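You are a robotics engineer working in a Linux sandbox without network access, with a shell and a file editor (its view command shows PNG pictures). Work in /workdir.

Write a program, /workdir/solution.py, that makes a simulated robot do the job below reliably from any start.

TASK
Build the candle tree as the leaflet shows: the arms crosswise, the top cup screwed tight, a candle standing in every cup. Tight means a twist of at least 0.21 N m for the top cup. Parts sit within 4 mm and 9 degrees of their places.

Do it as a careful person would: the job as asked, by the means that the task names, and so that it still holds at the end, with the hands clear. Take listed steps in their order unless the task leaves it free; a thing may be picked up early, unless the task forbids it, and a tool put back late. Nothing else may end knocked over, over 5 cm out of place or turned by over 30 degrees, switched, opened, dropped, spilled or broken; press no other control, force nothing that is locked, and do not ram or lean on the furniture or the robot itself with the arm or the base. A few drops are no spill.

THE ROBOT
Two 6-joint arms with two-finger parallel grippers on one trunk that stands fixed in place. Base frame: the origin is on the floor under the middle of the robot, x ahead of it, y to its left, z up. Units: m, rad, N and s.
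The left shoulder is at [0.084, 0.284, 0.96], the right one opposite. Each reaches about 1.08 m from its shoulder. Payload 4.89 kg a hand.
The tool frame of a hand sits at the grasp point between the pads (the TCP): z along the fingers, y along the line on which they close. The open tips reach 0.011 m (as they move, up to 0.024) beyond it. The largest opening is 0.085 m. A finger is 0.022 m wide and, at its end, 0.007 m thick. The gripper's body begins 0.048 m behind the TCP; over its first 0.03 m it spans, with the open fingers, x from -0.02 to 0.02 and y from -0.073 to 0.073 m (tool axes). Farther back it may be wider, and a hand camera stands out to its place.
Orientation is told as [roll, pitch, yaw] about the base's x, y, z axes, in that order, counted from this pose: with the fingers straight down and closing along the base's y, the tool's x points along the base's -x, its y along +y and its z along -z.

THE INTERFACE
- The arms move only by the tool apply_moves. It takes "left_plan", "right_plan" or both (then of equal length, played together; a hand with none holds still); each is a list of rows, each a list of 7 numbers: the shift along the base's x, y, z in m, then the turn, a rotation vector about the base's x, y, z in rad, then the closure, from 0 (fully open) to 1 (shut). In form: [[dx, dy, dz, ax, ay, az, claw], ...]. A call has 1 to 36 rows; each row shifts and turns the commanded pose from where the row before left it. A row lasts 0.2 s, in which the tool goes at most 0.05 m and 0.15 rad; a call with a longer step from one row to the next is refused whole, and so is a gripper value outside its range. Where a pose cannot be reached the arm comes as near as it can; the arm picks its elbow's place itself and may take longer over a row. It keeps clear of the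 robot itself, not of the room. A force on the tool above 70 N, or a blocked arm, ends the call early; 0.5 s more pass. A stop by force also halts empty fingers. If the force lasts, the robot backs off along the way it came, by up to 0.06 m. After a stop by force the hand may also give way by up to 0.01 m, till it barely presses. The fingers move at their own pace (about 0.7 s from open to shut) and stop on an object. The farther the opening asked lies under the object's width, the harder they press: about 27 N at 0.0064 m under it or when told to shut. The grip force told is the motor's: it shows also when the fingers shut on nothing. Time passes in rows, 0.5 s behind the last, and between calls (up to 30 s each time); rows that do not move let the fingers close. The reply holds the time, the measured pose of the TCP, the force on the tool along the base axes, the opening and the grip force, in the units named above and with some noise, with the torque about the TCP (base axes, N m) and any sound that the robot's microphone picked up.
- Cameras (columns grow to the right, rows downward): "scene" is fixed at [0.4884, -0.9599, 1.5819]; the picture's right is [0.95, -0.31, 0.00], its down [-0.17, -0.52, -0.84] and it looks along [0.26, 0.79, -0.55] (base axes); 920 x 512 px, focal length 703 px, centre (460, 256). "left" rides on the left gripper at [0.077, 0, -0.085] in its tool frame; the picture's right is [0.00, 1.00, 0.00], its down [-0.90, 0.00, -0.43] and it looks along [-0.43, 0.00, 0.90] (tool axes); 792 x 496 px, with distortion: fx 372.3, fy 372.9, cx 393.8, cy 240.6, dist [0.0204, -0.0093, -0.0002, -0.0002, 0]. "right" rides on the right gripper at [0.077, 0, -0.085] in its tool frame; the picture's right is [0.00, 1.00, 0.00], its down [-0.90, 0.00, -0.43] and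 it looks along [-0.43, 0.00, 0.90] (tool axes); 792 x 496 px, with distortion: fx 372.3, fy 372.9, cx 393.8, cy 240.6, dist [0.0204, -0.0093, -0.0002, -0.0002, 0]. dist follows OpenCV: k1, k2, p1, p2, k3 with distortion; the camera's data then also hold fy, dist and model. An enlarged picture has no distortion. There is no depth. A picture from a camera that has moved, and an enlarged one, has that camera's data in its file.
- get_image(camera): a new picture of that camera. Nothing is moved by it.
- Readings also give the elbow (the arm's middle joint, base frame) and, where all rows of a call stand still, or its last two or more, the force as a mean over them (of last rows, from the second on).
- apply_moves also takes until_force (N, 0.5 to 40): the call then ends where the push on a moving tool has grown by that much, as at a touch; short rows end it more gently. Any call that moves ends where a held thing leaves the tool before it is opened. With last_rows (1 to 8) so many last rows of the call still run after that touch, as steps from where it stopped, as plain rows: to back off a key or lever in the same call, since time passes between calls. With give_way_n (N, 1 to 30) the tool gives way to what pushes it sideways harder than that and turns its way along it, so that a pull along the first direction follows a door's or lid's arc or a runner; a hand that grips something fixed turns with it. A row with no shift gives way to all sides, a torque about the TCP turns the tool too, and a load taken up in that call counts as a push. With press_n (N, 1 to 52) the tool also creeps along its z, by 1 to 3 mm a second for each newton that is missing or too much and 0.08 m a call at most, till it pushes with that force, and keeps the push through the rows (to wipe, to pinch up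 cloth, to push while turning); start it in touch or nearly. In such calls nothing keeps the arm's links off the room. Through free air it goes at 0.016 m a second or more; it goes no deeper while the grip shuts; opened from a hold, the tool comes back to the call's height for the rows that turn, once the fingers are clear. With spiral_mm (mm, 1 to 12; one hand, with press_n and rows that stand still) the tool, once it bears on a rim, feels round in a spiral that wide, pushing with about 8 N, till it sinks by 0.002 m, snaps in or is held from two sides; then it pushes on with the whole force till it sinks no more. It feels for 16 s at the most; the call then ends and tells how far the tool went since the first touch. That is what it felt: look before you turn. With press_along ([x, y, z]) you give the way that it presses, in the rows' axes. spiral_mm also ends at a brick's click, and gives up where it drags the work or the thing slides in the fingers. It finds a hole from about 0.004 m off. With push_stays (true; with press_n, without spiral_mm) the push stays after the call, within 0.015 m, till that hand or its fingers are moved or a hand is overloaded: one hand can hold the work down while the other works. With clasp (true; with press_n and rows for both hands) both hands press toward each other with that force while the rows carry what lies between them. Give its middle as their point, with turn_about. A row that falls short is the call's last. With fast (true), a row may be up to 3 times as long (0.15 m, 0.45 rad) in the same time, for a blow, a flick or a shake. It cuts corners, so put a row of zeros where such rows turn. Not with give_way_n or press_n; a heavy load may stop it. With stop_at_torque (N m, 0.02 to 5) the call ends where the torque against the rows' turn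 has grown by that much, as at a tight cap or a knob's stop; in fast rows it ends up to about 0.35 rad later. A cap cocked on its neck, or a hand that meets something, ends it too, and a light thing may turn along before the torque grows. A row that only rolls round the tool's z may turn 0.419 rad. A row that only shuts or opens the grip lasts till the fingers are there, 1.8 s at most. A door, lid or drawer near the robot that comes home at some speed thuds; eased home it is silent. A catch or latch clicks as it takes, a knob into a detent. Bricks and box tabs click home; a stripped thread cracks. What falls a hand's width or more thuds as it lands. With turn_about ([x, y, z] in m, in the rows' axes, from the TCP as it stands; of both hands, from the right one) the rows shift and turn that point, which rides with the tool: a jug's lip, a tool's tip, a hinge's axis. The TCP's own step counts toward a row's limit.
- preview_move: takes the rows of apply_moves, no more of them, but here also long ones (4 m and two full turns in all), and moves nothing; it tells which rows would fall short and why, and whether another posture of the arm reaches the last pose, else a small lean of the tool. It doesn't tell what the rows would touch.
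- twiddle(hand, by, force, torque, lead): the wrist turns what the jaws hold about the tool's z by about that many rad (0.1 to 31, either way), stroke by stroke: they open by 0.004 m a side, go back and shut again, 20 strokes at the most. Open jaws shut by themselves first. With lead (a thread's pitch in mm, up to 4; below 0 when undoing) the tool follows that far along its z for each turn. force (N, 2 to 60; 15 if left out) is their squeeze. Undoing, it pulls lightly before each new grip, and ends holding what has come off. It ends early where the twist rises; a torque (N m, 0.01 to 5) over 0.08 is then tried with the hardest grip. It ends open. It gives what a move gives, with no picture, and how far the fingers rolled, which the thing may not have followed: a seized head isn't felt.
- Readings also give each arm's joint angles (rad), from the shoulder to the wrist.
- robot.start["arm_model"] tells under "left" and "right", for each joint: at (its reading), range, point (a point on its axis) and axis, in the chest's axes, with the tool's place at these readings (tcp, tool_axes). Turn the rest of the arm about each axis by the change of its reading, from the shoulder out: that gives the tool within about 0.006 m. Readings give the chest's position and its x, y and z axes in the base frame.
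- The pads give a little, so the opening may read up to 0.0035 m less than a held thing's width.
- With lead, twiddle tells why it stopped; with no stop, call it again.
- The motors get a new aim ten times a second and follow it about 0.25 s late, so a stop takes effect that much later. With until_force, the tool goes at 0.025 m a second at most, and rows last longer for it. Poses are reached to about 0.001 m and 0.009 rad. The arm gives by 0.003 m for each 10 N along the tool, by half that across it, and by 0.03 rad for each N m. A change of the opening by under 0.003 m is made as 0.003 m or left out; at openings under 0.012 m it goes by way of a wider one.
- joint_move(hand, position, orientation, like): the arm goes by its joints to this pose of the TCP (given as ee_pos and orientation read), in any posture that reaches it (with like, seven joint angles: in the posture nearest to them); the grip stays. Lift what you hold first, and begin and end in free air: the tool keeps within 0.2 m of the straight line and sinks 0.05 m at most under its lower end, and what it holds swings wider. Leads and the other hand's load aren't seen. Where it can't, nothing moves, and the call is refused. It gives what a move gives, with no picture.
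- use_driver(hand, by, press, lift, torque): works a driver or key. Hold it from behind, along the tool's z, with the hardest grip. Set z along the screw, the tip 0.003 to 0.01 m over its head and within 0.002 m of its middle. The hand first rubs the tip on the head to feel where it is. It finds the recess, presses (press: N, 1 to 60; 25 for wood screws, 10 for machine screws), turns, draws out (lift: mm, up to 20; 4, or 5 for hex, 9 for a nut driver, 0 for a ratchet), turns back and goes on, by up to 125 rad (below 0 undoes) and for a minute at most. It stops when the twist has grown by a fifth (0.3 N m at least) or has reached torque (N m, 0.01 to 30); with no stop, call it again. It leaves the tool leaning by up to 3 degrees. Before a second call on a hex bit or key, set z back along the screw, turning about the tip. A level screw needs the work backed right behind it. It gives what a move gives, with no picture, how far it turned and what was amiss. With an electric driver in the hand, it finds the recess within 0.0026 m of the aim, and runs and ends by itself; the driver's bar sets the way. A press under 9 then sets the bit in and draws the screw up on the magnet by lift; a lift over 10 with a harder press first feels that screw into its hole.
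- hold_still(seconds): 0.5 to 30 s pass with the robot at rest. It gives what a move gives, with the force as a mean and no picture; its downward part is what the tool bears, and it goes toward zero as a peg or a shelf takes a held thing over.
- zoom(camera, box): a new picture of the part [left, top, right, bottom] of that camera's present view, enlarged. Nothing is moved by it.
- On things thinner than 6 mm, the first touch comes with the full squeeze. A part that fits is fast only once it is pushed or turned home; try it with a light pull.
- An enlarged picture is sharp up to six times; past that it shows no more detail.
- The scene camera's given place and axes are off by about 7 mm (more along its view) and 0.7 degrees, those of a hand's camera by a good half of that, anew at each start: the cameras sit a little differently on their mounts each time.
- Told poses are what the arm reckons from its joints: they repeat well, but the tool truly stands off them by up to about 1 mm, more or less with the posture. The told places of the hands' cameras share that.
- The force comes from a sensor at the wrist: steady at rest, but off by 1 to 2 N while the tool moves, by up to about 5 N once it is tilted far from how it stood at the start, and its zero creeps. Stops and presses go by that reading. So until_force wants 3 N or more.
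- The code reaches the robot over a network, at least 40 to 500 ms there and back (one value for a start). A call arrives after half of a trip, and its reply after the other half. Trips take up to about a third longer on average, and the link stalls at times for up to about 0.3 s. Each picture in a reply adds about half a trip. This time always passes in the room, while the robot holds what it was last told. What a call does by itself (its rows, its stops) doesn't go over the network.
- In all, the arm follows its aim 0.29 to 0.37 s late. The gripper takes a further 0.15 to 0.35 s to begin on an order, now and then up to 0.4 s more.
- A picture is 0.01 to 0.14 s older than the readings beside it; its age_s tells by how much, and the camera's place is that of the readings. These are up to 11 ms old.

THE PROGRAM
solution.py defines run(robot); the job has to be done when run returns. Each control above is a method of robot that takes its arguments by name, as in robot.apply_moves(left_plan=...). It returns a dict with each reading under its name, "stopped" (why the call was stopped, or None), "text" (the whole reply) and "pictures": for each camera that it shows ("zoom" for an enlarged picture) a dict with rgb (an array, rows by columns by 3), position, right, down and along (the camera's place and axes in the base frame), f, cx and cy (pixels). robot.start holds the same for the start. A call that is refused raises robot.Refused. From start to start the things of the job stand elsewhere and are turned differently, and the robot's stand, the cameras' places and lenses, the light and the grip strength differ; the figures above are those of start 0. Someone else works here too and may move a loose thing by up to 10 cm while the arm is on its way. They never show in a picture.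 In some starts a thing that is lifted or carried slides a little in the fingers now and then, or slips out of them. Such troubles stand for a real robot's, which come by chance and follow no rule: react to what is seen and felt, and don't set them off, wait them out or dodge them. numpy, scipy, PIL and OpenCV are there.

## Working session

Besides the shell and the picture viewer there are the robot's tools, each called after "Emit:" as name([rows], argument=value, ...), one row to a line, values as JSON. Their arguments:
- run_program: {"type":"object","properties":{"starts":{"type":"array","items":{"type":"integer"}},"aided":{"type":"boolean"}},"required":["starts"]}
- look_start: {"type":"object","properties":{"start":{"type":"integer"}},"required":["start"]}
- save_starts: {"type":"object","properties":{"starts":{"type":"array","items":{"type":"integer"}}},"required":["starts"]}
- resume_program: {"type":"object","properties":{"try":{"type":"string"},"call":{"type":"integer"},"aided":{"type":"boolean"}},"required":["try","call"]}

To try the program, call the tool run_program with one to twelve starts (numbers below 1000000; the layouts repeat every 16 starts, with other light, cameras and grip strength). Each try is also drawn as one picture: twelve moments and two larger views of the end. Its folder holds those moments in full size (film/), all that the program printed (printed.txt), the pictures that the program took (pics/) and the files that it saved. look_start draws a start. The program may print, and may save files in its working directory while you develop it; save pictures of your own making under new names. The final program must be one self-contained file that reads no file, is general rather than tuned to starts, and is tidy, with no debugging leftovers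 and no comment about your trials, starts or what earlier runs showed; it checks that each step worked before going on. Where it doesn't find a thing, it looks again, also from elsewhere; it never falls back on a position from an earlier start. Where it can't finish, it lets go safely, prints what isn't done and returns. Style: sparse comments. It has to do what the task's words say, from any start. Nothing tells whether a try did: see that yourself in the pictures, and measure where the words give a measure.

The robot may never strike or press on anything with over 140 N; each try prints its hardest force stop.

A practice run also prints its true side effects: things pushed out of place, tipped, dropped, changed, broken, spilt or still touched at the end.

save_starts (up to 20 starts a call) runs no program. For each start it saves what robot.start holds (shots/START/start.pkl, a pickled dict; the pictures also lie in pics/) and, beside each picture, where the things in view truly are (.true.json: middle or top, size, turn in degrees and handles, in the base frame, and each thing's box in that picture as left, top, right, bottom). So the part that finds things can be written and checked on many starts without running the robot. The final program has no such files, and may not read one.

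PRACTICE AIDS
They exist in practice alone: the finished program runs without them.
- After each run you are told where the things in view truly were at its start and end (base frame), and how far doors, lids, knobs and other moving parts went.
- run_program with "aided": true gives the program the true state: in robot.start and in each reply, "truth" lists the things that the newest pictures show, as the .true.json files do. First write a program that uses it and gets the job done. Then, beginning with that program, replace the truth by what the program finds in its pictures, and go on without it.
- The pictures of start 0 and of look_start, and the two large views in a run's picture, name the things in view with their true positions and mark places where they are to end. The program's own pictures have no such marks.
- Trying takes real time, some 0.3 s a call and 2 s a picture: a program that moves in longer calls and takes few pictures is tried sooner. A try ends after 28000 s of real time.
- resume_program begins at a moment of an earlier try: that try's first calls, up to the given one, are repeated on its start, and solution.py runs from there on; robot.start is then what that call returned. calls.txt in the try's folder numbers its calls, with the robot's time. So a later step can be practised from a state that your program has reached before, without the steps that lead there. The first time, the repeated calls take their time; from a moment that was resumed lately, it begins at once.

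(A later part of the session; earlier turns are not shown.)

Emit:
run_program(starts=[60,48,53,56,57,58], aided=true)

```text
start 60: the program ran to its end; ended at 652 s after 264 calls; force stops 0; side effects: none; picture: runs/025_start60/film.png
truly, at the start (base frame, m): candle tree foot middle [0.896, 0.02, 0.822], turned -22.0 degrees; birch bead middle [0.943, 0.184, 0.754], turned -54.0 degrees; long arm middle [0.878, 0.506, 0.753], turned -16.0 degrees; birch bead middle [0.724, 0.207, 0.754], turned -81.0 degrees; medium arm middle [0.71, 0.376, 0.753], turned 4.0 degrees; birch bead middle [0.777, 0.063, 0.754], turned -170.0 degrees; short arm middle [0.89, 0.304, 0.753], turned 78.0 degrees; beeswax candle middle [0.802, -0.136, 0.788], turned -90.0 degrees; beeswax candle middle [0.802, -0.192, 0.788], turned -90.0 degrees; beeswax candle middle [0.802, -0.248, 0.788], turned -90.0 degrees; beeswax candle middle [0.802, -0.304, 0.788], turned -90.0 degrees; beeswax candle middle [0.858, -0.164, 0.788], turned -90.0 degrees; beeswax candle middle [0.858, -0.22, 0.788], turned -90.0 degrees; beeswax candle middle [0.858, -0.276, 0.788], turned -90.0 degrees; top cup middle [0.95, -0.237, 0.757], turned -138.0 degrees
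truly, at the end (base frame, m): candle tree foot middle [0.844, 0.144, 0.822], turned -21.0 degrees; birch bead middle [0.943, 0.184, 0.754], turned -54.0 degrees; long arm middle [0.845, 0.144, 0.813], turned 69.0 degrees; birch bead middle [0.845, 0.144, 0.786], turned -84.0 degrees; medium arm middle [0.71, 0.335, 0.754], turned 1.0 degrees; birch bead middle [0.845, 0.144, 0.826], turned 94.0 degrees; short arm middle [0.89, 0.304, 0.753], turned 78.0 degrees; beeswax candle middle [0.802, -0.136, 0.788], turned -90.0 degrees; beeswax candle middle [0.802, -0.192, 0.788], turned -90.0 degrees; beeswax candle middle [0.802, -0.248, 0.788], turned -90.0 degrees; beeswax candle middle [0.802, -0.304, 0.788], turned -90.0 degrees; beeswax candle middle [0.858, -0.164, 0.788], turned -90.0 degrees; beeswax candle middle [0.858, -0.22, 0.788], turned -90.0 degrees; beeswax candle middle [0.858, -0.276, 0.788], turned -90.0 degrees; top cup middle [0.95, -0.237, 0.757], turned -138.0 degrees
Trouble: the bead slipped out of the left hand
Trouble: the medium arm slipped out of the left hand
Trouble: no medium arm can be brought to its place
Trouble: no medium arm can be brought to its place
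Trouble: no medium arm can be brought to its place
Trouble: no medium arm can be brought to its place
Not done: medium arm on the foot
Not done: bead on the foot
Not done: short arm on the foot
Not done: top cup on the foot
Not done: candle on the long arm
Not done: candle on the long arm
Not done: candle on the medium arm
Not done: candle on the medium arm
Not done: candle on the short arm
Not done: candle on the short arm
Not done: candle on the top cup
Not done: screwing the top cup tight
The candle tree is not finished.

start 48: the program ran to its end; ended at 661 s after 274 calls; force stops 0; side effects: none; picture: runs/025_start48/film.png
truly, at the start (base frame, m): candle tree foot middle [0.77, 0.025, 0.822], turned 0.0 degrees; birch bead middle [0.996, 0.038, 0.754], turned -60.0 degrees; long arm middle [0.744, 0.399, 0.753], turned -84.0 degrees; birch bead middle [1.03, 0.48, 0.754], turned -18.0 degrees; medium arm middle [0.933, 0.533, 0.753], turned -119.0 degrees; birch bead middle [0.846, 0.332, 0.754], turned -171.0 degrees; short arm middle [0.937, 0.237, 0.753], turned 30.0 degrees; beeswax candle middle [0.852, -0.136, 0.788], turned -90.0 degrees; beeswax candle middle [0.852, -0.192, 0.788], turned -90.0 degrees; beeswax candle middle [0.852, -0.248, 0.788], turned -90.0 degrees; beeswax candle middle [0.852, -0.304, 0.788], turned -90.0 degrees; beeswax candle middle [0.908, -0.164, 0.788], turned -90.0 degrees; beeswax candle middle [0.908, -0.22, 0.788], turned -90.0 degrees; beeswax candle middle [0.908, -0.276, 0.788], turned -90.0 degrees; top cup middle [0.895, -0.028, 0.757], turned -79.0 degrees
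truly, at the end (base frame, m): candle tree foot middle [0.828, 0.098, 0.822], turned -1.0 degrees; birch bead middle [0.829, 0.098, 0.786], turned -16.0 degrees; long arm middle [0.829, 0.098, 0.813], turned 88.0 degrees; birch bead middle [1.12, 0.526, 0.754], turned -28.0 degrees; medium arm middle [0.828, 0.098, 0.853], turned -180.0 degrees; birch bead middle [0.828, 0.097, 0.826], turned 168.0 degrees; short arm middle [0.937, 0.237, 0.753], turned 30.0 degrees; beeswax candle middle [0.852, -0.136, 0.788], turned -90.0 degrees; beeswax candle middle [0.852, -0.192, 0.788], turned -90.0 degrees; beeswax candle middle [0.852, -0.248, 0.788], turned -90.0 degrees; beeswax candle middle [0.852, -0.304, 0.788], turned -90.0 degrees; beeswax candle middle [0.908, -0.164, 0.788], turned -90.0 degrees; beeswax candle middle [0.908, -0.22, 0.788], turned -90.0 degrees; beeswax candle middle [0.908, -0.276, 0.788], turned -90.0 degrees; top cup middle [0.895, -0.028, 0.757], turned -79.0 degrees
Trouble: the foot has moved
Trouble: the medium arm slipped out of the left hand
Trouble: the bead slipped out of the left hand
Trouble: no bead can be brought to its place
Trouble: no bead can be brought to its place
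Trouble: no bead can be brought to its place
Trouble: no bead can be brought to its place
Not done: bead on the foot
Not done: short arm on the foot
Not done: top cup on the foot
Not done: candle on the long arm
Not done: candle on the long arm
Not done: candle on the medium arm
Not done: candle on the medium arm
Not done: candle on the short arm
Not done: candle on the short arm
Not done: candle on the top cup
Not done: screwing the top cup tight
The candle tree is not finished.

start 53: the program ran to its end; ended at 1443 s after 586 calls; force stops 0; side effects: none; picture: runs/025_start53/film.png
truly, at the start (base frame, m): candle tree foot middle [0.685, 0.149, 0.822], turned 59.0 degrees; birch bead middle [0.932, 0.509, 0.754], turned -78.0 degrees; long arm middle [0.728, 0.48, 0.753], turned -93.0 degrees; birch bead middle [0.965, 0.226, 0.754], turned -102.0 degrees; medium arm middle [0.825, 0.394, 0.753], turned 117.0 degrees; birch bead middle [0.869, 0.249, 0.754], turned -118.0 degrees; short arm middle [0.902, 0.145, 0.753], turned 156.0 degrees; beeswax candle middle [0.852, -0.036, 0.788], turned -90.0 degrees; beeswax candle middle [0.852, -0.092, 0.788], turned -90.0 degrees; beeswax candle middle [0.852, -0.148, 0.788], turned -90.0 degrees; beeswax candle middle [0.852, -0.204, 0.788], turned -90.0 degrees; beeswax candle middle [0.908, -0.064, 0.788], turned -90.0 degrees; beeswax candle middle [0.908, -0.12, 0.788], turned -90.0 degrees; beeswax candle middle [0.908, -0.176, 0.788], turned -90.0 degrees; top cup middle [0.903, 0.069, 0.757], turned 92.0 degrees
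truly, at the end (base frame, m): candle tree foot middle [0.709, 0.099, 0.822], turned 60.0 degrees; birch bead middle [0.709, 0.098, 0.866], turned -112.0 degrees; long arm middle [0.709, 0.099, 0.813], turned -122.0 degrees; birch bead middle [0.708, 0.099, 0.826], turned -122.0 degrees; medium arm middle [0.709, 0.099, 0.853], turned 147.0 degrees; birch bead middle [0.708, 0.098, 0.786], turned 92.0 degrees; short arm middle [0.709, 0.098, 0.893], turned -124.0 degrees; beeswax candle middle [0.77, 0.196, 0.854], turned -32.0 degrees; beeswax candle middle [0.648, 0.001, 0.854], turned -94.0 degrees; beeswax candle middle [0.635, 0.146, 0.894], turned -79.0 degrees; beeswax candle middle [0.709, 0.098, 0.954], turned -174.0 degrees; beeswax candle middle [0.782, 0.051, 0.894], turned -100.0 degrees; beeswax candle middle [0.742, 0.148, 0.934], turned -109.0 degrees; beeswax candle middle [0.675, 0.048, 0.934], turned -64.0 degrees; top cup middle [0.709, 0.099, 0.909], turned -38.0 degrees
Trouble: the foot has moved
Trouble: the bead slipped out of the left hand
Trouble: the long arm slipped out of the left hand
Trouble: the top cup slipped out of the left hand
Trouble: the candle slipped out of the right hand
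Trouble: the candle slipped out of the right hand
The candle tree is built.

start 56: the program ran to its end; ended at 992 s after 409 calls; force stops 0; side effects: none; picture: runs/025_start56/film.png
truly, at the start (base frame, m): candle tree foot middle [0.866, -0.029, 0.822], turned -26.0 degrees; birch bead middle [0.956, 0.175, 0.754], turned -138.0 degrees; long arm middle [0.67, 0.227, 0.753], turned 86.0 degrees; birch bead middle [0.937, 0.38, 0.754], turned -77.0 degrees; medium arm middle [0.708, 0.495, 0.753], turned -117.0 degrees; birch bead middle [0.867, 0.183, 0.754], turned 163.0 degrees; short arm middle [0.853, 0.375, 0.753], turned -95.0 degrees; beeswax candle middle [0.802, -0.136, 0.788], turned -90.0 degrees; beeswax candle middle [0.802, -0.192, 0.788], turned -90.0 degrees; beeswax candle middle [0.802, -0.248, 0.788], turned -90.0 degrees; beeswax candle middle [0.802, -0.304, 0.788], turned -90.0 degrees; beeswax candle middle [0.858, -0.164, 0.788], turned -90.0 degrees; beeswax candle middle [0.858, -0.22, 0.788], turned -90.0 degrees; beeswax candle middle [0.858, -0.276, 0.788], turned -90.0 degrees; top cup middle [0.649, -0.023, 0.757], turned 23.0 degrees
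truly, at the end (base frame, m): candle tree foot middle [0.812, -0.006, 0.822], turned -28.0 degrees; birch bead middle [0.811, -0.006, 0.826], turned -170.0 degrees; long arm middle [0.812, -0.006, 0.813], turned 62.0 degrees; birch bead middle [0.811, -0.006, 0.866], turned -107.0 degrees; medium arm middle [0.811, -0.006, 0.853], turned 150.0 degrees; birch bead middle [0.812, -0.006, 0.786], turned 135.0 degrees; short arm middle [0.811, -0.006, 0.893], turned -118.0 degrees; beeswax candle middle [0.802, -0.136, 0.788], turned -90.0 degrees; beeswax candle middle [0.802, -0.192, 0.788], turned -90.0 degrees; beeswax candle middle [0.802, -0.304, 0.788], turned -90.0 degrees; beeswax candle middle [0.858, -0.276, 0.788], turned -90.0 degrees; top cup middle [0.914, 0.228, 0.756], turned 13.0 degrees
Trouble: the long arm slipped out of the right hand
Trouble: the bead slipped out of the left hand
Trouble: the top cup slipped out of the left hand
Trouble: the top cup slipped out of the left hand
Trouble: no top cup can be brought to its place
Trouble: no top cup can be brought to its place
Trouble: no top cup can be brought to its place
Not done: top cup on the foot
Not done: candle on the long arm
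Not done: candle on the long arm
Not done: candle on the medium arm
Not done: candle on the medium arm
Not done: candle on the short arm
Not done: candle on the short arm
Not done: candle on the top cup
Not done: screwing the top cup tight
The candle tree is not finished.

start 57: the program ran to its end; ended at 1482 s after 634 calls; force stops 0; side effects: none; picture: runs/025_start57/film.png
truly, at the start (base frame, m): candle tree foot middle [0.736, 0.09, 0.822], turned 96.0 degrees; birch bead middle [0.819, 0.569, 0.754], turned -27.0 degrees; long arm middle [0.685, 0.443, 0.753], turned -90.0 degrees; birch bead middle [1.008, 0.475, 0.754], turned 138.0 degrees; medium arm middle [0.733, 0.431, 0.753], turned -90.0 degrees; birch bead middle [0.777, 0.218, 0.754], turned -170.0 degrees; short arm middle [0.856, 0.388, 0.753], turned -133.0 degrees; beeswax candle middle [0.802, -0.036, 0.788], turned -90.0 degrees; beeswax candle middle [0.802, -0.092, 0.788], turned -90.0 degrees; beeswax candle middle [0.802, -0.148, 0.788], turned -90.0 degrees; beeswax candle middle [0.802, -0.204, 0.788], turned -90.0 degrees; beeswax candle middle [0.858, -0.064, 0.788], turned -90.0 degrees; beeswax candle middle [0.858, -0.12, 0.788], turned -90.0 degrees; beeswax candle middle [0.858, -0.176, 0.788], turned -90.0 degrees; top cup middle [0.84, -0.316, 0.757], turned -47.0 degrees
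truly, at the end (base frame, m): candle tree foot middle [0.735, 0.09, 0.822], turned 96.0 degrees; birch bead middle [0.735, 0.09, 0.826], turned -52.0 degrees; long arm middle [0.735, 0.089, 0.813], turned -86.0 degrees; birch bead middle [0.735, 0.09, 0.786], turned 130.0 degrees; medium arm middle [0.735, 0.09, 0.853], turned -178.0 degrees; birch bead middle [0.735, 0.089, 0.866], turned 59.0 degrees; short arm middle [0.735, 0.09, 0.893], turned 90.0 degrees; beeswax candle middle [0.728, 0.204, 0.854], turned -57.0 degrees; beeswax candle middle [0.735, 0.15, 0.934], turned 173.0 degrees; beeswax candle middle [0.823, 0.092, 0.894], turned -73.0 degrees; beeswax candle middle [0.647, 0.087, 0.894], turned -58.0 degrees; beeswax candle middle [0.742, -0.025, 0.854], turned -57.0 degrees; beeswax candle middle [0.875, 0.034, 0.75], turned -94.0 degrees; beeswax candle middle [0.734, 0.03, 0.934], turned -75.0 degrees; top cup middle [0.735, 0.09, 0.909], turned 156.0 degrees
Trouble: the bead slipped out of the left hand
Trouble: the long arm slipped out of the left hand
Trouble: the top cup is not where it was
Trouble: the top cup slipped out of the right hand
Trouble: the candle slipped out of the right hand
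Trouble: the candle slipped out of the right hand
Trouble: no candle can be brought to its place
Trouble: no candle can be brought to its place
Trouble: no candle can be brought to its place
Trouble: no candle can be brought to its place
Trouble: no candle can be brought to its place
Not done: candle on the top cup
The candle tree is not finished.

start 58: the program ran to its end; ended at 1437 s after 568 calls; force stops 0; side effects: none; picture: runs/025_start58/film.png
truly, at the start (base frame, m): candle tree foot middle [0.892, -0.02, 0.822], turned -126.0 degrees; birch bead middle [0.831, 0.149, 0.754], turned -160.0 degrees; long arm middle [0.653, 0.032, 0.753], turned -113.0 degrees; birch bead middle [0.922, 0.313, 0.754], turned -156.0 degrees; medium arm middle [0.687, 0.319, 0.753], turned 126.0 degrees; birch bead middle [0.756, -0.117, 0.754], turned 172.0 degrees; short arm middle [0.888, 0.212, 0.753], turned -172.0 degrees; beeswax candle middle [0.802, -0.236, 0.788], turned -90.0 degrees; beeswax candle middle [0.802, -0.292, 0.788], turned -90.0 degrees; beeswax candle middle [0.802, -0.348, 0.788], turned -90.0 degrees; beeswax candle middle [0.802, -0.404, 0.788], turned -90.0 degrees; beeswax candle middle [0.858, -0.264, 0.788], turned -90.0 degrees; beeswax candle middle [0.858, -0.32, 0.788], turned -90.0 degrees; beeswax candle middle [0.858, -0.376, 0.788], turned -90.0 degrees; top cup middle [0.852, -0.166, 0.757], turned -158.0 degrees
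truly, at the end (base frame, m): candle tree foot middle [0.841, 0.031, 0.822], turned -126.0 degrees; birch bead middle [0.841, 0.03, 0.786], turned 149.0 degrees; long arm middle [0.841, 0.031, 0.813], turned 142.0 degrees; birch bead middle [0.841, 0.031, 0.826], turned -171.0 degrees; medium arm middle [0.841, 0.031, 0.853], turned -130.0 degrees; birch bead middle [0.841, 0.03, 0.866], turned -7.0 degrees; short arm middle [0.842, 0.031, 0.893], turned 139.0 degrees; beeswax candle middle [0.932, -0.04, 0.854], turned -86.0 degrees; beeswax candle middle [0.898, 0.098, 0.894], turned -55.0 degrees; beeswax candle middle [0.886, -0.009, 0.934], turned -56.0 degrees; beeswax candle middle [0.841, 0.03, 0.954], turned -40.0 degrees; beeswax candle middle [0.75, 0.101, 0.854], turned -113.0 degrees; beeswax candle middle [0.785, -0.037, 0.894], turned -40.0 degrees; beeswax candle middle [0.796, 0.07, 0.934], turned -71.0 degrees; top cup middle [0.841, 0.031, 0.909], turned 117.0 degrees
Trouble: the bead slipped out of the left hand
Trouble: the medium arm slipped out of the left hand
Trouble: the medium arm is not where it was
Trouble: the top cup slipped out of the right hand
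Trouble: the candle slipped out of the right hand
Trouble: the candle slipped out of the right hand
The candle tree is built.
```

```bash
cd /workdir; for s in 60 48 56 57; do echo "=== $s"; grep -v "^      " runs/025_start$s/log.txt | awk '/INJECT/{c=1} c' | grep -E "INJECT|TROUBLE|find|things|take|stock" | cut -c1-420 | tail -32; done
```

```text
=== 60
INJECT bead 0
TROUBLE the bead slipped out of the left hand
  stock [('bead', 0.77), ('bead', 0.75), ('top cup', 0.75), ('candle', 0.77), ('candle', 0.77), ('candle', 0.75), ('candle', 0.77), ('candle', 0.76), ('candle', 0.77), ('candle', 0.77), ('long arm', 0.79), ('medium arm', 0.79), ('short arm', 0.76)]
find bead [(0.77, array([0.735, 0.03 , 0.753]), 0)] rest [(0.66, array([0.736, 0.03 , 0.753]), 60), (0.66, array([0.735, 0.03 , 0.753]), 118)] [err [ 0.4 -1.  -0.8] lean 0.0 true 180]
find bead [(0.72, array([0.735, 0.031, 0.754]), 0)] rest [(0.6, array([0.735, 0.031, 0.754]), 61), (0.6, array([0.735, 0.031, 0.754]), 62)] [err [ 0.1 -0.5 -0.2] lean 0.0 true 180]
things [('leaflet', [1.028, 0.024, 0.74], -93, 0), ('long arm', [0.878, 0.505, 0.739], 164, 0), ('medium arm', [0.71, 0.376, 0.739], -176, 0), ('short arm', [0.89, 0.304, 0.739], -102, 0), ('candle', [0.858, -0.166, 0.746], 0, 0), ('candle', [0.802, -0.138, 0.746], 0, 0), ('candle', [0.802, -0.306, 0.746], 0, 0), ('candle', [0.858, -0.278, 0.746], 0, 0), ('candle', [0.802, -0.194, 0.746], 0, 0), ('candle', [0.858, -0
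take bead left 0.042 tilt 42 0.052000000000000005 0.032 [0.724 0.206 0.739] 
take long arm left 0.042 tilt 30 0.048 0.028 [0.878 0.505 0.739] 
take bead left 0.043 tilt 36 0.052000000000000005 0.032 [0.735 0.031 0.74 ] 
take medium arm left 0.046 tilt 12 0.048 0.028 [0.71  0.376 0.739] 
INJECT medium arm 0
TROUBLE the medium arm slipped out of the left hand
  stock [('bead', 0.78), ('top cup', 0.74), ('candle', 0.78), ('candle', 0.76), ('candle', 0.79), ('candle', 0.77), ('candle', 0.73), ('candle', 0.76), ('candle', 0.7), ('short arm', 0.76)]
find medium arm [(0.51, array([0.71 , 0.342, 0.753]), 90), (0.47, array([0.639, 0.336, 0.752]), 107), (0.47, array([0.722, 0.341, 0.769]), 179)] rest [(0.42, array([0.687, 0.343, 0.763]), 174), (0.41, array([0.709, 0.341, 0.745]), 0)] [err [-0.2 14.  -1.2] yaw 0.0 lean 90.2 true 90]
find medium arm [] rest [(0.48, array([0.709, 0.342, 0.754]), 90), (0.44, array([0.707, 0.343, 0.758]), 175)] 
find medium arm [] rest [(0.34, array([0.638, 0.335, 0.754]), 111), (0.33, array([0.655, 0.335, 0.75 ]), 110)] 
find medium arm [] rest [(0.43, array([0.721, 0.342, 0.769]), 176)] 
find medium arm [(0.74, array([0.709, 0.342, 0.753]), 91)] rest [(0.44, array([0.69 , 0.341, 0.754]), 90), (0.43, array([0.682, 0.342, 0.766]), 173)] [err [-0.4 -0.9 -0.9] yaw 0.1 lean 90.5 true 90]
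find medium arm [(0.75, array([0.71 , 0.342, 0.753]), 90)] rest [(0.52, array([0.71 , 0.341, 0.763]), 174), (0.45, array([0.723, 0.34 , 0.765]), 171)] [err [-0.  -0.7 -0.9] yaw 0.1 lean 90.0 true 90]
things [('leaflet', [1.028, 0.024, 0.74], -93, 0), ('short arm', [0.89, 0.303, 0.739], -102, 0), ('candle', [0.858, -0.166, 0.746], 0, 0), ('candle', [0.802, -0.138, 0.746], 0, 0), ('candle', [0.802, -0.306, 0.746], 0, 0), ('candle', [0.858, -0.278, 0.746], 0, 0), ('candle', [0.803, -0.194, 0.746], 0, 0), ('candle', [0.858, -0.222, 0.746], 0, 0), ('candle', [0.802, -0.25, 0.746], 0, 0), ('top cup', [0.951, -0.238, 0.
TROUBLE no medium arm can be brought to its place
  stock [('bead', 0.73), ('top cup', 0.76), ('candle', 0.76), ('candle', 0.72), ('candle', 0.78), ('candle', 0.73), ('candle', 0.76), ('candle', 0.75), ('candle', 0.74), ('medium arm', 0.75), ('short arm', 0.7)]
things [('leaflet', [1.028, 0.024, 0.74], -93, 0), ('short arm', [0.89, 0.304, 0.74], -102, 0), ('candle', [0.859, -0.166, 0.746], 0, 0), ('candle', [0.803, -0.138, 0.746], 0, 0), ('candle', [0.802, -0.306, 0.746], 0, 0), ('candle', [0.859, -0.278, 0.746], 0, 0), ('candle', [0.803, -0.194, 0.746], 0, 0), ('candle', [0.859, -0.222, 0.746], 0, 0), ('candle', [0.803, -0.25, 0.746], 0, 0), ('top cup', [0.951, -0.238, 0.7
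TROUBLE no medium arm can be brought to its place
  stock [('bead', 0.8), ('top cup', 0.75), ('candle', 0.79), ('candle', 0.77), ('candle', 0.77), ('candle', 0.78), ('candle', 0.78), ('candle', 0.79), ('candle', 0.77), ('medium arm', 0.75), ('short arm', 0.74)]
things [('leaflet', [1.028, 0.024, 0.74], -93, 0), ('short arm', [0.89, 0.304, 0.739], -102, 0), ('candle', [0.858, -0.166, 0.746], 0, 0), ('candle', [0.802, -0.138, 0.745], 0, 0), ('candle', [0.802, -0.306, 0.746], 0, 0), ('candle', [0.858, -0.278, 0.746], 0, 0), ('candle', [0.802, -0.194, 0.746], 0, 0), ('candle', [0.858, -0.222, 0.746], 0, 0), ('candle', [0.802, -0.25, 0.746], 0, 0), ('top cup', [0.951, -0.238, 0.
TROUBLE no medium arm can be brought to its place
  stock [('bead', 0.79), ('top cup', 0.75), ('candle', 0.78), ('candle', 0.78), ('candle', 0.79), ('candle', 0.76), ('candle', 0.76), ('candle', 0.77), ('candle', 0.72), ('medium arm', 0.77), ('short arm', 0.75)]
things [('leaflet', [1.028, 0.024, 0.74], -93, 0), ('short arm', [0.89, 0.304, 0.739], -102, 0), ('candle', [0.858, -0.166, 0.746], 0, 0), ('candle', [0.802, -0.138, 0.745], 0, 0), ('candle', [0.802, -0.306, 0.746], 0, 0), ('candle', [0.858, -0.278, 0.746], 0, 0), ('candle', [0.802, -0.194, 0.746], 0, 0), ('candle', [0.858, -0.222, 0.746], 0, 0), ('candle', [0.802, -0.25, 0.746], 0, 0), ('top cup', [0.951, -0.238, 0.
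TROUBLE no medium arm can be brought to its place
=== 48
INJECT medium arm 0
TROUBLE the medium arm slipped out of the left hand
  stock [('bead', 0.74), ('top cup', 0.73), ('candle', 0.77), ('candle', 0.79), ('candle', 0.77), ('candle', 0.77), ('candle', 0.76), ('candle', 0.77), ('candle', 0.78), ('short arm', 0.72)]
find medium arm [(0.73, array([0.934, 0.532, 0.746]), 0), (0.46, array([0.924, 0.511, 0.745]), 0), (0.46, array([0.948, 0.557, 0.756]), 86)] rest [(0.51, array([0.932, 0.534, 0.745]), 80), (0.42, array([0.945, 0.552, 0.762]), 162)] [err [ 0.4 -0.5  0.1] yaw 0.0 lean 0.0 true 0]
find medium arm [(0.8, array([0.935, 0.532, 0.745]), 0)] rest [(0.44, array([0.93 , 0.535, 0.745]), 82)] [err [ 0.6 -0.3 -0. ] yaw -0.0 lean 0.3 true 0]
things [('foot', [0.828, 0.097, 0.739], 0, 0), ('leaflet', [1.052, 0.018, 0.742], -90, 0), ('short arm', [0.936, 0.236, 0.74], 30, 0), ('candle', [0.907, -0.166, 0.746], 0, 0), ('candle', [0.851, -0.306, 0.746], 0, 0), ('candle', [0.907, -0.278, 0.745], 0, 0), ('candle', [0.851, -0.137, 0.746], 0, 0), ('candle', [0.907, -0.222, 0.746], 0, 0), ('candle', [0.851, -0.25, 0.745], 0, 0), ('candle', [0.851, -0.194, 0.746],
take medium arm left 0.046 tilt 12 0.048 0.028 [0.934 0.532 0.739] 
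take bead left 0.045 tilt 24 0.052000000000000005 0.032 [1.031 0.479 0.74 ] 
INJECT bead 0
TROUBLE the bead slipped out of the left hand
  stock [('top cup', 0.73), ('candle', 0.78), ('candle', 0.78), ('candle', 0.76), ('candle', 0.76), ('candle', 0.75), ('candle', 0.77), ('candle', 0.78), ('short arm', 0.72)]
find bead [] rest [(0.56, array([ 1.009, -0.54 ,  0.756]), 70), (0.56, array([ 0.902, -0.539,  0.757]), 68)] 
find bead [(0.74, array([1.121, 0.525, 0.753]), 0)] rest [(0.66, array([1.121, 0.525, 0.754]), 43), (0.63, array([1.12 , 0.525, 0.754]), 48)] [err [ 0.6 -1.3 -0.6] lean 0.0 true 0]
find bead [(0.69, array([1.12 , 0.525, 0.754]), 0)] rest [(0.59, array([1.12 , 0.525, 0.754]), 70), (0.59, array([1.12 , 0.525, 0.754]), 75)] [err [ 0.4 -1.1 -0.2] lean 0.0 true 0]
things [('foot', [0.828, 0.097, 0.739], 0, 0), ('leaflet', [1.052, 0.018, 0.742], -90, 0), ('short arm', [0.936, 0.236, 0.74], 30, 0), ('candle', [0.907, -0.165, 0.745], 0, 0), ('candle', [0.851, -0.305, 0.746], 0, 0), ('candle', [0.907, -0.277, 0.745], 0, 0), ('candle', [0.851, -0.137, 0.745], 0, 0), ('candle', [0.907, -0.221, 0.746], 0, 0), ('candle', [0.851, -0.249, 0.745], 0, 0), ('candle', [0.851, -0.193, 0.746]
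TROUBLE no bead can be brought to its place
  stock [('bead', 0.71), ('top cup', 0.7), ('candle', 0.77), ('candle', 0.78), ('candle', 0.73), ('candle', 0.79), ('candle', 0.76), ('candle', 0.78), ('candle', 0.76), ('short arm', 0.76)]
things [('foot', [0.828, 0.097, 0.739], 0, 0), ('leaflet', [1.052, 0.018, 0.742], -90, 0), ('short arm', [0.936, 0.236, 0.739], 30, 0), ('candle', [0.907, -0.166, 0.745], 0, 0), ('candle', [0.851, -0.306, 0.746], 0, 0), ('candle', [0.907, -0.278, 0.745], 0, 0), ('candle', [0.851, -0.138, 0.745], 0, 0), ('candle', [0.907, -0.222, 0.746], 0, 0), ('candle', [0.851, -0.25, 0.745], 0, 0), ('candle', [0.851, -0.194, 0.746]
TROUBLE no bead can be brought to its place
  stock [('bead', 0.68), ('top cup', 0.74), ('candle', 0.78), ('candle', 0.77), ('candle', 0.79), ('candle', 0.79), ('candle', 0.79), ('candle', 0.8), ('candle', 0.8), ('short arm', 0.75)]
things [('foot', [0.828, 0.097, 0.739], 0, 0), ('leaflet', [1.052, 0.018, 0.742], -90, 0), ('short arm', [0.936, 0.236, 0.74], 30, 0), ('candle', [0.907, -0.165, 0.746], 0, 0), ('candle', [0.851, -0.305, 0.746], 0, 0), ('candle', [0.907, -0.277, 0.745], 0, 0), ('candle', [0.851, -0.137, 0.746], 0, 0), ('candle', [0.907, -0.221, 0.746], 0, 0), ('candle', [0.851, -0.249, 0.745], 0, 0), ('candle', [0.851, -0.193, 0.746]
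TROUBLE no bead can be brought to its place
  stock [('bead', 0.71), ('top cup', 0.72), ('candle', 0.77), ('candle', 0.8), ('candle', 0.77), ('candle', 0.78), ('candle', 0.77), ('candle', 0.78), ('candle', 0.78), ('short arm', 0.73)]
things [('foot', [0.828, 0.097, 0.739], 0, 0), ('leaflet', [1.052, 0.018, 0.742], -90, 0), ('short arm', [0.936, 0.236, 0.74], 30, 0), ('candle', [0.907, -0.166, 0.746], 0, 0), ('candle', [0.851, -0.306, 0.746], 0, 0), ('candle', [0.907, -0.278, 0.745], 0, 0), ('candle', [0.851, -0.137, 0.746], 0, 0), ('candle', [0.907, -0.221, 0.746], 0, 0), ('candle', [0.851, -0.249, 0.745], 0, 0), ('candle', [0.851, -0.194, 0.746]
TROUBLE no bead can be brought to its place
=== 56
  stock [('top cup', 0.78), ('candle', 0.77), ('candle', 0.71), ('candle', 0.79), ('candle', 0.76), ('candle', 0.76), ('candle', 0.77), ('candle', 0.78), ('short arm', 0.74)]
find bead [(0.7, array([0.94 , 0.378, 0.754]), 0), (0.52, array([ 1.115, -0.478,  0.749]), 48), (0.47, array([ 1.279, -0.352,  0.761]), 38)] rest [(0.68, array([0.939, 0.378, 0.754]), 63), (0.67, array([0.939, 0.378, 0.755]), 61)] [err [ 1.7 -0.2 -0.3] lean 0.0 true 0]
find bead [(0.68, array([0.939, 0.378, 0.754]), 0)] rest [(0.57, array([0.939, 0.378, 0.753]), 54), (0.57, array([0.939, 0.378, 0.753]), 64)] [err [ 1.4 -0.  -0.4] lean 0.0 true 0]
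things [('leaflet', [1.022, 0.087, 0.739], -95, 0), ('short arm', [0.854, 0.375, 0.74], -95, 0), ('candle', [0.858, -0.165, 0.746], 0, 0), ('candle', [0.802, -0.193, 0.746], 0, 0), ('candle', [0.802, -0.137, 0.746], 0, 0), ('candle', [0.858, -0.221, 0.746], 0, 0), ('candle', [0.802, -0.249, 0.746], 0, 0), ('candle', [0.858, -0.277, 0.746], 0, 0), ('candle', [0.801, -0.305, 0.746], 0, 0), ('top cup', [0.649, -0.024, 0
take bead left 0.05 tilt 0 0.052000000000000005 0.032 [0.939 0.378 0.74 ] 
take short arm left 0.049 tilt 0 0.048 0.028 [0.854 0.375 0.74 ] 
take top cup left 0.049 tilt 0 0.05160000000000001 0.0316 [ 0.649 -0.024  0.74 ] 
INJECT top cup 5
TROUBLE the top cup slipped out of the left hand
  stock [('candle', 0.77), ('candle', 0.7), ('candle', 0.76), ('candle', 0.77), ('candle', 0.75), ('candle', 0.76), ('candle', 0.78)]
find top cup [(0.78, array([ 0.65 , -0.032,  0.757]), 0)] rest [(0.44, array([ 1.21 , -0.544,  0.756]), 159), (0.41, array([0.967, 0.676, 0.757]), 79)] [err [ 0.6 -1.1  0.2] lean 0.0 true 0]
find top cup [(0.78, array([ 0.649, -0.032,  0.757]), 0)] rest [(0.38, array([ 0.655, -0.042,  0.755]), 98), (0.37, array([ 0.647, -0.025,  0.76 ]), 90)] [err [ 0.  -1.   0.4] lean 0.0 true 0]
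things [('leaflet', [1.022, 0.087, 0.739], -95, 0), ('candle', [0.858, -0.165, 0.746], 0, 0), ('candle', [0.802, -0.193, 0.746], 0, 0), ('candle', [0.802, -0.137, 0.746], 0, 0), ('candle', [0.858, -0.221, 0.746], 0, 0), ('candle', [0.802, -0.249, 0.746], 0, 0), ('candle', [0.858, -0.277, 0.746], 0, 0), ('candle', [0.802, -0.305, 0.746], 0, 0), ('foot', [0.812, -0.006, 0.739], 64, 0), ('bead', [0.812, -0.006, 0.771], 
take top cup left 0.05 tilt 0 0.05160000000000001 0.0316 [ 0.649 -0.032  0.74 ] 
TROUBLE the top cup slipped out of the left hand
  stock [('candle', 0.75), ('candle', 0.68), ('candle', 0.7), ('candle', 0.73), ('candle', 0.73), ('candle', 0.75), ('candle', 0.76)]
find top cup [(0.46, array([0.911, 0.226, 0.752]), 83)] rest [(0.37, array([1.065, 0.681, 0.756]), 79), (0.35, array([1.058, 0.679, 0.763]), 168)] [err [-2.5 -2.1 -4. ] lean 82.7 true 87]
find top cup [] rest [(0.37, array([0.912, 0.225, 0.755]), 85)] 
find top cup [(0.47, array([1.284, 0.586, 0.761]), 91)] rest [(0.44, array([0.916, 0.21 , 0.762]), 103), (0.4, array([0.915, 0.222, 0.757]), 0)] [err [370.4 357.8   5.1] lean 90.9 true 87]
find top cup [] rest [(0.43, array([1.28 , 0.586, 0.765]), 98), (0.26, array([1.269, 0.574, 0.765]), 169)] 
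things [('leaflet', [1.022, 0.087, 0.739], -95, 0), ('candle', [0.858, -0.165, 0.746], 0, 0), ('candle', [0.802, -0.194, 0.746], 0, 0), ('candle', [0.802, -0.137, 0.746], 0, 0), ('candle', [0.858, -0.221, 0.746], 0, 0), ('candle', [0.801, -0.249, 0.746], 0, 0), ('candle', [0.857, -0.277, 0.746], 0, 0), ('candle', [0.801, -0.306, 0.746], 0, 0), ('foot', [0.812, -0.006, 0.74], 64, 0), ('bead', [0.812, -0.006, 0.772], -
TROUBLE no top cup can be brought to its place
  stock [('candle', 0.8), ('candle', 0.75), ('candle', 0.77), ('candle', 0.79), ('candle', 0.78), ('candle', 0.78), ('candle', 0.76)]
find top cup [] rest [(0.42, array([ 1.014, -0.545,  0.749]), 176), (0.4, array([0.913, 0.222, 0.757]), 0)] 
find top cup [] rest [(0.42, array([ 1.297, -0.437,  0.757]), 0), (0.41, array([0.916, 0.224, 0.75 ]), 173)] 
things [('leaflet', [1.022, 0.087, 0.739], -95, 0), ('candle', [0.858, -0.165, 0.746], 0, 0), ('candle', [0.802, -0.193, 0.746], 0, 0), ('candle', [0.802, -0.137, 0.746], 0, 0), ('candle', [0.858, -0.221, 0.746], 0, 0), ('candle', [0.802, -0.249, 0.746], 0, 0), ('candle', [0.858, -0.277, 0.746], 0, 0), ('candle', [0.802, -0.305, 0.746], 0, 0), ('foot', [0.812, -0.006, 0.739], 64, 0), ('bead', [0.812, -0.006, 0.771], 
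TROUBLE no top cup can be brought to its place
  stock [('candle', 0.76), ('candle', 0.71), ('candle', 0.76), ('candle', 0.76), ('candle', 0.73), ('candle', 0.76), ('candle', 0.77)]
find top cup [] rest [(0.42, array([1.001, 0.679, 0.751]), 91), (0.41, array([ 1.037, -0.544,  0.749]), 103)] 
find top cup [] rest [(0.49, array([ 1.211, -0.544,  0.749]), 106), (0.43, array([0.915, 0.228, 0.755]), 170)] 
things [('leaflet', [1.022, 0.087, 0.739], -95, 0), ('candle', [0.858, -0.165, 0.746], 0, 0), ('candle', [0.802, -0.193, 0.746], 0, 0), ('candle', [0.802, -0.137, 0.746], 0, 0), ('candle', [0.858, -0.221, 0.746], 0, 0), ('candle', [0.802, -0.249, 0.746], 0, 0), ('candle', [0.858, -0.277, 0.746], 0, 0), ('candle', [0.802, -0.305, 0.746], 0, 0), ('foot', [0.811, -0.006, 0.739], 64, 0), ('bead', [0.812, -0.007, 0.771], 
TROUBLE no top cup can be brought to its place
=== 57
TROUBLE the candle slipped out of the right hand
  stock [('candle', 0.78), ('candle', 0.75), ('candle', 0.74), ('candle', 0.75), ('candle', 0.77)]
find candle [] rest [(0.3, array([ 0.692, -0.134,  0.785]), 0), (0.3, array([ 0.693, -0.114,  0.785]), 0)] 
find candle [(0.7, array([ 0.68 , -0.104,  0.749]), 90)] rest [(0.35, array([ 0.693, -0.138,  0.8  ]), 8), (0.31, array([ 0.692, -0.135,  0.779]), 0)] [err [-2.6  7.6 -0.6] lean 90.1 true 90]
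find candle [(0.68, array([ 0.68 , -0.107,  0.748]), 89)] rest [] [err [-1.2 -0.6 -1.7] lean 88.8 true 90]
things [('foot', [0.735, 0.091, 0.739], 1, 0), ('leaflet', [1.07, 0.23, 0.74], -92, 0), ('candle', [0.857, -0.064, 0.746], 0, 0), ('candle', [0.801, -0.148, 0.746], 0, 0), ('candle', [0.801, -0.204, 0.746], 0, 0), ('candle', [0.857, -0.176, 0.746], 0, 0), ('candle', [0.857, -0.12, 0.746], 0, 0), ('bead', [0.735, 0.091, 0.772], -14, 0), ('long arm', [0.735, 0.09, 0.799], 93, 0), ('bead', [0.735, 0.091, 0.811], -14, 0)
take candle right 0.049 tilt 0 0.04 0.02 [ 0.857 -0.064  0.746] 
take candle right 0.047 tilt 12 0.04 0.02 [ 0.857 -0.12   0.746] 
INJECT candle 9
TROUBLE the candle slipped out of the right hand
  stock [('candle', 0.76), ('candle', 0.73), ('candle', 0.74), ('candle', 0.75)]
find candle [] rest [(0.28, array([0.824, 0.015, 0.785]), 0), (0.26, array([0.846, 0.052, 0.785]), 0)] 
find candle [(0.64, array([0.871, 0.035, 0.75 ]), 90), (0.45, array([0.898, 0.033, 0.75 ]), 90)] rest [(0.42, array([0.847, 0.037, 0.75 ]), 89), (0.4, array([0.864, 0.021, 0.767]), 84)] [err [-1.3  0.8  0.3] lean 89.5 true 90]
find candle [(0.67, array([0.872, 0.035, 0.749]), 89)] rest [(0.3, array([0.872, 0.04 , 0.757]), 103)] [err [-0.1  0.5 -0.7] lean 89.4 true 90]
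things [('foot', [0.735, 0.09, 0.739], 1, 0), ('leaflet', [1.07, 0.23, 0.74], -92, 0), ('candle', [0.801, -0.148, 0.746], 0, 0), ('candle', [0.801, -0.204, 0.746], 0, 0), ('candle', [0.857, -0.176, 0.746], 0, 0), ('bead', [0.735, 0.091, 0.771], -14, 0), ('long arm', [0.735, 0.09, 0.799], 93, 0), ('bead', [0.735, 0.091, 0.811], -14, 0), ('medium arm', [0.735, 0.09, 0.839], 2, 0), ('bead', [0.735, 0.09, 0.851], -14, 0)
take candle left 0.048 tilt 12 0.04 0.02 [ 0.801 -0.148  0.746] 
take candle right 0.05 tilt 0 0.04 0.02 [ 0.801 -0.204  0.746] 
take candle right 0.05 tilt 0 0.04 0.02 [ 0.857 -0.176  0.746] 
take candle right 0.042 tilt 36 0.04 0.02 [ 0.674 -0.067  0.748] 
TROUBLE no candle can be brought to its place
  stock [('candle', 0.67)]
things [('foot', [0.735, 0.09, 0.739], 1, 0), ('leaflet', [1.07, 0.23, 0.74], -92, 0), ('bead', [0.735, 0.091, 0.772], -14, 0), ('long arm', [0.735, 0.09, 0.8], 94, 0), ('bead', [0.735, 0.091, 0.811], -14, 0), ('medium arm', [0.735, 0.09, 0.839], 2, 0), ('bead', [0.734, 0.09, 0.851], -14, 0), ('short arm', [0.735, 0.09, 0.88], -90, 0), ('rack', [0.829, -0.121, 0.74], 90, 0), ('top cup', [0.735, 0.09, 0.892], -104, 0)
TROUBLE no candle can be brought to its place
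  stock [('candle', 0.75)]
things [('foot', [0.735, 0.091, 0.739], 1, 0), ('leaflet', [1.07, 0.23, 0.74], -92, 0), ('bead', [0.735, 0.091, 0.771], -14, 0), ('long arm', [0.735, 0.09, 0.799], 94, 0), ('bead', [0.735, 0.091, 0.81], -14, 0), ('medium arm', [0.735, 0.09, 0.839], 2, 0), ('bead', [0.735, 0.09, 0.851], -14, 0), ('short arm', [0.735, 0.09, 0.879], -90, 0), ('rack', [0.829, -0.121, 0.74], 90, 0), ('top cup', [0.735, 0.09, 0.891], -104,
TROUBLE no candle can be brought to its place
  stock [('candle', 0.67)]
things [('foot', [0.735, 0.091, 0.739], 1, 0), ('leaflet', [1.07, 0.23, 0.74], -92, 0), ('bead', [0.735, 0.091, 0.771], -14, 0), ('long arm', [0.735, 0.09, 0.8], 94, 0), ('bead', [0.735, 0.09, 0.811], -14, 0), ('medium arm', [0.735, 0.09, 0.839], 2, 0), ('bead', [0.735, 0.09, 0.851], -14, 0), ('short arm', [0.735, 0.09, 0.88], -90, 0), ('rack', [0.829, -0.121, 0.74], 90, 0), ('top cup', [0.735, 0.09, 0.891], -104, 0)
TROUBLE no candle can be brought to its place
  stock [('candle', 0.67)]
things [('foot', [0.735, 0.09, 0.739], 1, 0), ('leaflet', [1.07, 0.23, 0.74], -92, 0), ('bead', [0.735, 0.091, 0.771], -14, 0), ('long arm', [0.735, 0.09, 0.799], 93, 0), ('bead', [0.735, 0.091, 0.81], -14, 0), ('medium arm', [0.735, 0.09, 0.839], 2, 0), ('bead', [0.735, 0.09, 0.851], -14, 0), ('short arm', [0.735, 0.09, 0.879], -90, 0), ('rack', [0.829, -0.121, 0.74], 90, 0), ('top cup', [0.736, 0.09, 0.891], -104, 
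TROUBLE no candle can be brought to its place
```

```bash
cd /workdir; grep -v "^      " runs/025_start56/log.txt | tail -40 | head -14 | cut -c1-300; grep -n "TROUBLE the top cup" -B12 runs/025_start56/log.txt | tail -14 | cut -c1-260; ls runs/025_start56/pics | tail -60 | tr '\n' ' '; cat dev/replay.py; cat /tmp/t11.py
```

```text
  lower 0.1 [0.37  0.429]
  tree [('foot', 0.76, [-0.1, 0.1, 0.1], 0.0), ('bead', 0.3, [0.1, -0.1, -0.0], 0.0), ('long arm', 0.69, [-0.1, 0.1, -0.0], 0.2), ('medium arm', 0.8, [-0.0, -0.0, -0.1], 0.0), ('bead', 0.44, [0.2, -0.1, 0.0], 0.0), ('short arm', 0.8, [0.1, -0.2, 0.1], 0.2)]
  placed 0.8 [err [ 0.3 -0.8  0.3] yaw 0.2 lean 0.1 true 0]
take top cup left 0.049 tilt 0 0.05160000000000001 0.0316 [ 0.649 -0.024  0.74 ] 
  loose top cup 0.78 [ 0.731  0.084 -0.011] -0.0 [err [ 0.6 -0.6  0.1] lean 0.0 true 0]
  loose top cup 0.8 [-0.343 -0.059  0.123] 0.0 [err [ 0.2 -0.7  0.2] lean 0.0 true 0]
INJECT top cup 5
TROUBLE the top cup slipped out of the left hand
  tree [('foot', 0.8, [-0.4, 0.3, -0.4], -0.0), ('bead', 0.71, [-0.0, 0.3, -0.1], -0.0), ('long arm', 0.73, [0.3, -0.1, 0.2], -0.2), ('bead', 0.58, [0.1, 0.4, -0.1], -0.0), ('medium arm', 0.72, [0.1, -0.1, -0.1], 0.1), ('bead', 0.65, [-0.3, 0.4, -0.1], -0.0), ('short arm', 0.74, [0.2, -0.1, 0.1], -0
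  stock [('candle', 0.77), ('candle', 0.7), ('candle', 0.76), ('candle', 0.77), ('candle', 0.75), ('candle', 0.76), ('candle', 0.78)]
find top cup [(0.78, array([ 0.65 , -0.032,  0.757]), 0)] rest [(0.44, array([ 1.21 , -0.544,  0.756]), 159), (0.41, array([0.967, 0.676, 0.757]), 79)] [err [ 0.6 -1.1  0.2] lean 0.0 true 0]
find top cup [(0.78, array([ 0.649, -0.032,  0.757]), 0)] rest [(0.38, array([ 0.655, -0.042,  0.755]), 98), (0.37, array([ 0.647, -0.025,  0.76 ]), 90)] [err [ 0.  -1.   0.4] lean 0.0 true 0]
things [('leaflet', [1.022, 0.087, 0.739], -95, 0), ('candle', [0.858, -0.165, 0.746], 0, 0), ('candle', [0.802, -0.193, 0.746], 0, 0), ('candle', [0.802, -0.137, 0.746], 0, 0), ('candle', [0.858, -0.221, 0.746], 0, 0), ('candle', [0.802, -0.249, 0.746], 0, 0), ('candle', [0.858, -0.277, 0.746], 0, 
take top cup left 0.05 tilt 0 0.05160000000000001 0.0316 [ 0.649 -0.032  0.74 ] 
--
477-      #278 get_image left wall 517 cpu 43
478-      settled by [0.14  0.288 0.221]
479-  loose top cup 0.78 [ 0.936 -0.192 -0.051] -0.0 [err [ 0.9 -1.2  0.3] lean 0.0 true 0]
480-      #279 t=685.8 l apply n=12 {'until_force': 6} p=[ 0.65  -0.032  0.768] F=[ 0.5 -0.2  1.2] M=[ 0.    0.08 -0.01] gap=0.0518 
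481-      #280 get_image left wall 519 cpu 43
482-      settled by [0.325 0.186 0.03 ]
483-  loose top cup 0.81 [ 0.149 -0.054 -0.021] -0.0 [err [ 1.1 -1.2  0.3] lean 0.0 true 0]
484-      #281 t=688.0 l apply n=4  p=[ 0.65  -0.033  0.767] F=[ 0.2 -0.1  1. ] M=[-0.01  0.03 -0.01] gap=0.0518 
485-      #282 t=689.7 l apply n=4  p=[ 0.65  -0.032  0.767] F=[ 0.5 -0.4  0.8] M=[0.01 0.06 0.  ] gap=0.0518 
486-      #283 t=692.0 l apply n=1  p=[ 0.65  -0.032  0.767] F=[ 0.2 -0.5  0.9] M=[0.02 0.07 0.  ] gap=0.032 
487-      #284 t=694.0 l apply n=5  p=[ 0.65  -0.032  0.802] F=[ 0.5  0.  -0.3] M=[-0.02  0.08 -0.01] gap=0.032 
488-      #285 t=700.5 l apply n=31  p=[0.791 0.023 0.949] F=[ 0.3 -0.1  0.5] M=[-0.02  0.05 -0.01] gap=0.0211 ['stopped in row 30 (left hand): the held thing left the tool; the commanded pose is now the measured one']
489:TROUBLE the top cup slipped out of the left hand
392_right.json 392_right.png 394_right.json 394_right.png 396_right.json 396_right.png 398_right.json 398_right.png 401_right.json 401_right.png 403_right.json 403_right.png 406_left.json 406_left.png 408_left.json 408_left.png 410_left.json 410_left.png 412_left.json 412_left.png 415_right.json 415_right.png 417_right.json 417_right.png 419_right.json 419_right.png 423_left.json 423_left.png 425_left.json 425_left.png 427_left.json 427_left.png 429_left.json 429_left.png 432_right.json 432_right.png 434_right.json 434_right.png 436_right.json 436_right.png 438_right.json 438_right.png 440_right.json 440_right.png 442_right.json 442_right.png 446_left.json 446_left.png 448_left.json 448_left.png 450_left.json 450_left.png 452_left.json 452_left.png 455_right.json 455_right.png 457_right.json 457_right.png 459_right.json 459_right.png import glob, json, os, pickle, sys, resource, time
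import numpy as np, cv2
class End(BaseException): pass
def replies(run):
    f = open(f'{run}/replies.pkl', 'rb'); out = []
    while True:
        try: out.append(pickle.load(f))
        except EOFError: break
    files = iter([p for p in sorted(glob.glob(f'{run}/pics/*.png'), key=lambda p: int(os.path.basename(p).split('_')[0])) if not os.path.basename(p).startswith('000')])
    for i, r in enumerate(out):
        for k, p in r['pictures'].items():
            p['path'] = f'{run}/pics/000_{k}.png' if i == 0 else next(files)
            assert p['path'].endswith(k + '.png'), (i, k, p['path'])
    return out
def filled(r):
    return {**r, 'pictures': {k: {**p, 'rgb': cv2.imread(p['path'])[..., ::-1].copy()} for k, p in r['pictures'].items()}}
class Replay:
    class Refused(Exception): pass
    def __init__(s, run, stop=10 ** 9):
        s.all, s.n, s.stop = replies(run), 0, stop
        s.names = [l.split()[-1] for l in open(f'{run}/calls.txt') if l[0].isdigit()]
        s.start = filled(s.all[0])
    def __getattr__(s, control):
        def call(**o):
            s.n += 1
            if s.n >= min(len(s.all), s.stop + 1) or s.names[s.n - 1] != control: raise End(s.n, control)
            return filled(s.all[s.n])
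        return call
def module(path=None):
    os.environ.setdefault('DEVLOG', '/tmp/replay.log')
    g = {}
    if path: exec(compile(open(path).read(), path, 'exec'), g)
    else:
        for f in sorted(glob.glob('/workdir/dev/p[1-8]_*.py')): exec(compile(open(f).read(), f, 'exec'), g)
    return g
def peak(): return resource.getrusage(resource.RUSAGE_SELF).ru_maxrss // 1024
if __name__ == '__main__':
    run = sys.argv[1]
    g = module(f'{run}/solution.py' if 'old' in sys.argv else None)
    print('imports', peak())
    try: g['run'](Replay(run, int(sys.argv[2])))
    except End as e: print('end', e)
    print('peak MB', peak(), 'cpu', time.process_time())
import sys; sys.path.insert(0,'/workdir/dev')
from replay import *
run, stop, kind = sys.argv[1], int(sys.argv[2]), sys.argv[3]
g = module(f'{run}/solution.py')
keep = {}
fit0 = g['fit']
def fit(views, parts, *a, **k):
    r = fit0(views, parts, *a, **k)
    if any(p.owner.kind == 'foot' for p in parts): keep['last'] = views, parts, a, [(p.owner.kind, p.owner.T, p.owner) for p in parts]
    return r
g['fit'] = fit
try: g['run'](Replay(run, stop))
except End as e: print('end', e)
views, parts, a, poses = keep['last']
v = views[-1]; im = v.rgb[..., ::-1].copy()
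for k, T, thing in poses:
    f = v.edges(k, T, g['solids_of'](set(a[1]) - {thing}) + v.load, 0.0006)
    if f:
        pts, _, pixel, off, st = f
        w = (st * np.exp(-0.5 * off ** 2 / np.hypot(0.6 * pixel, 0.0002)[:, None] ** 2)).sum(1)
        print(k, len(pts), (w / (w + 0.15)).mean())
        for p, q in zip(v.project(pts), w / (w + 0.15)): cv2.circle(im, p.astype(int).tolist(), 2, (0, 255, 0) if q > 0.5 else (255, 0, 0), -1)
cv2.imwrite('/tmp/v.png', cv2.resize(im, None, fx=1.5, fy=1.5))
```

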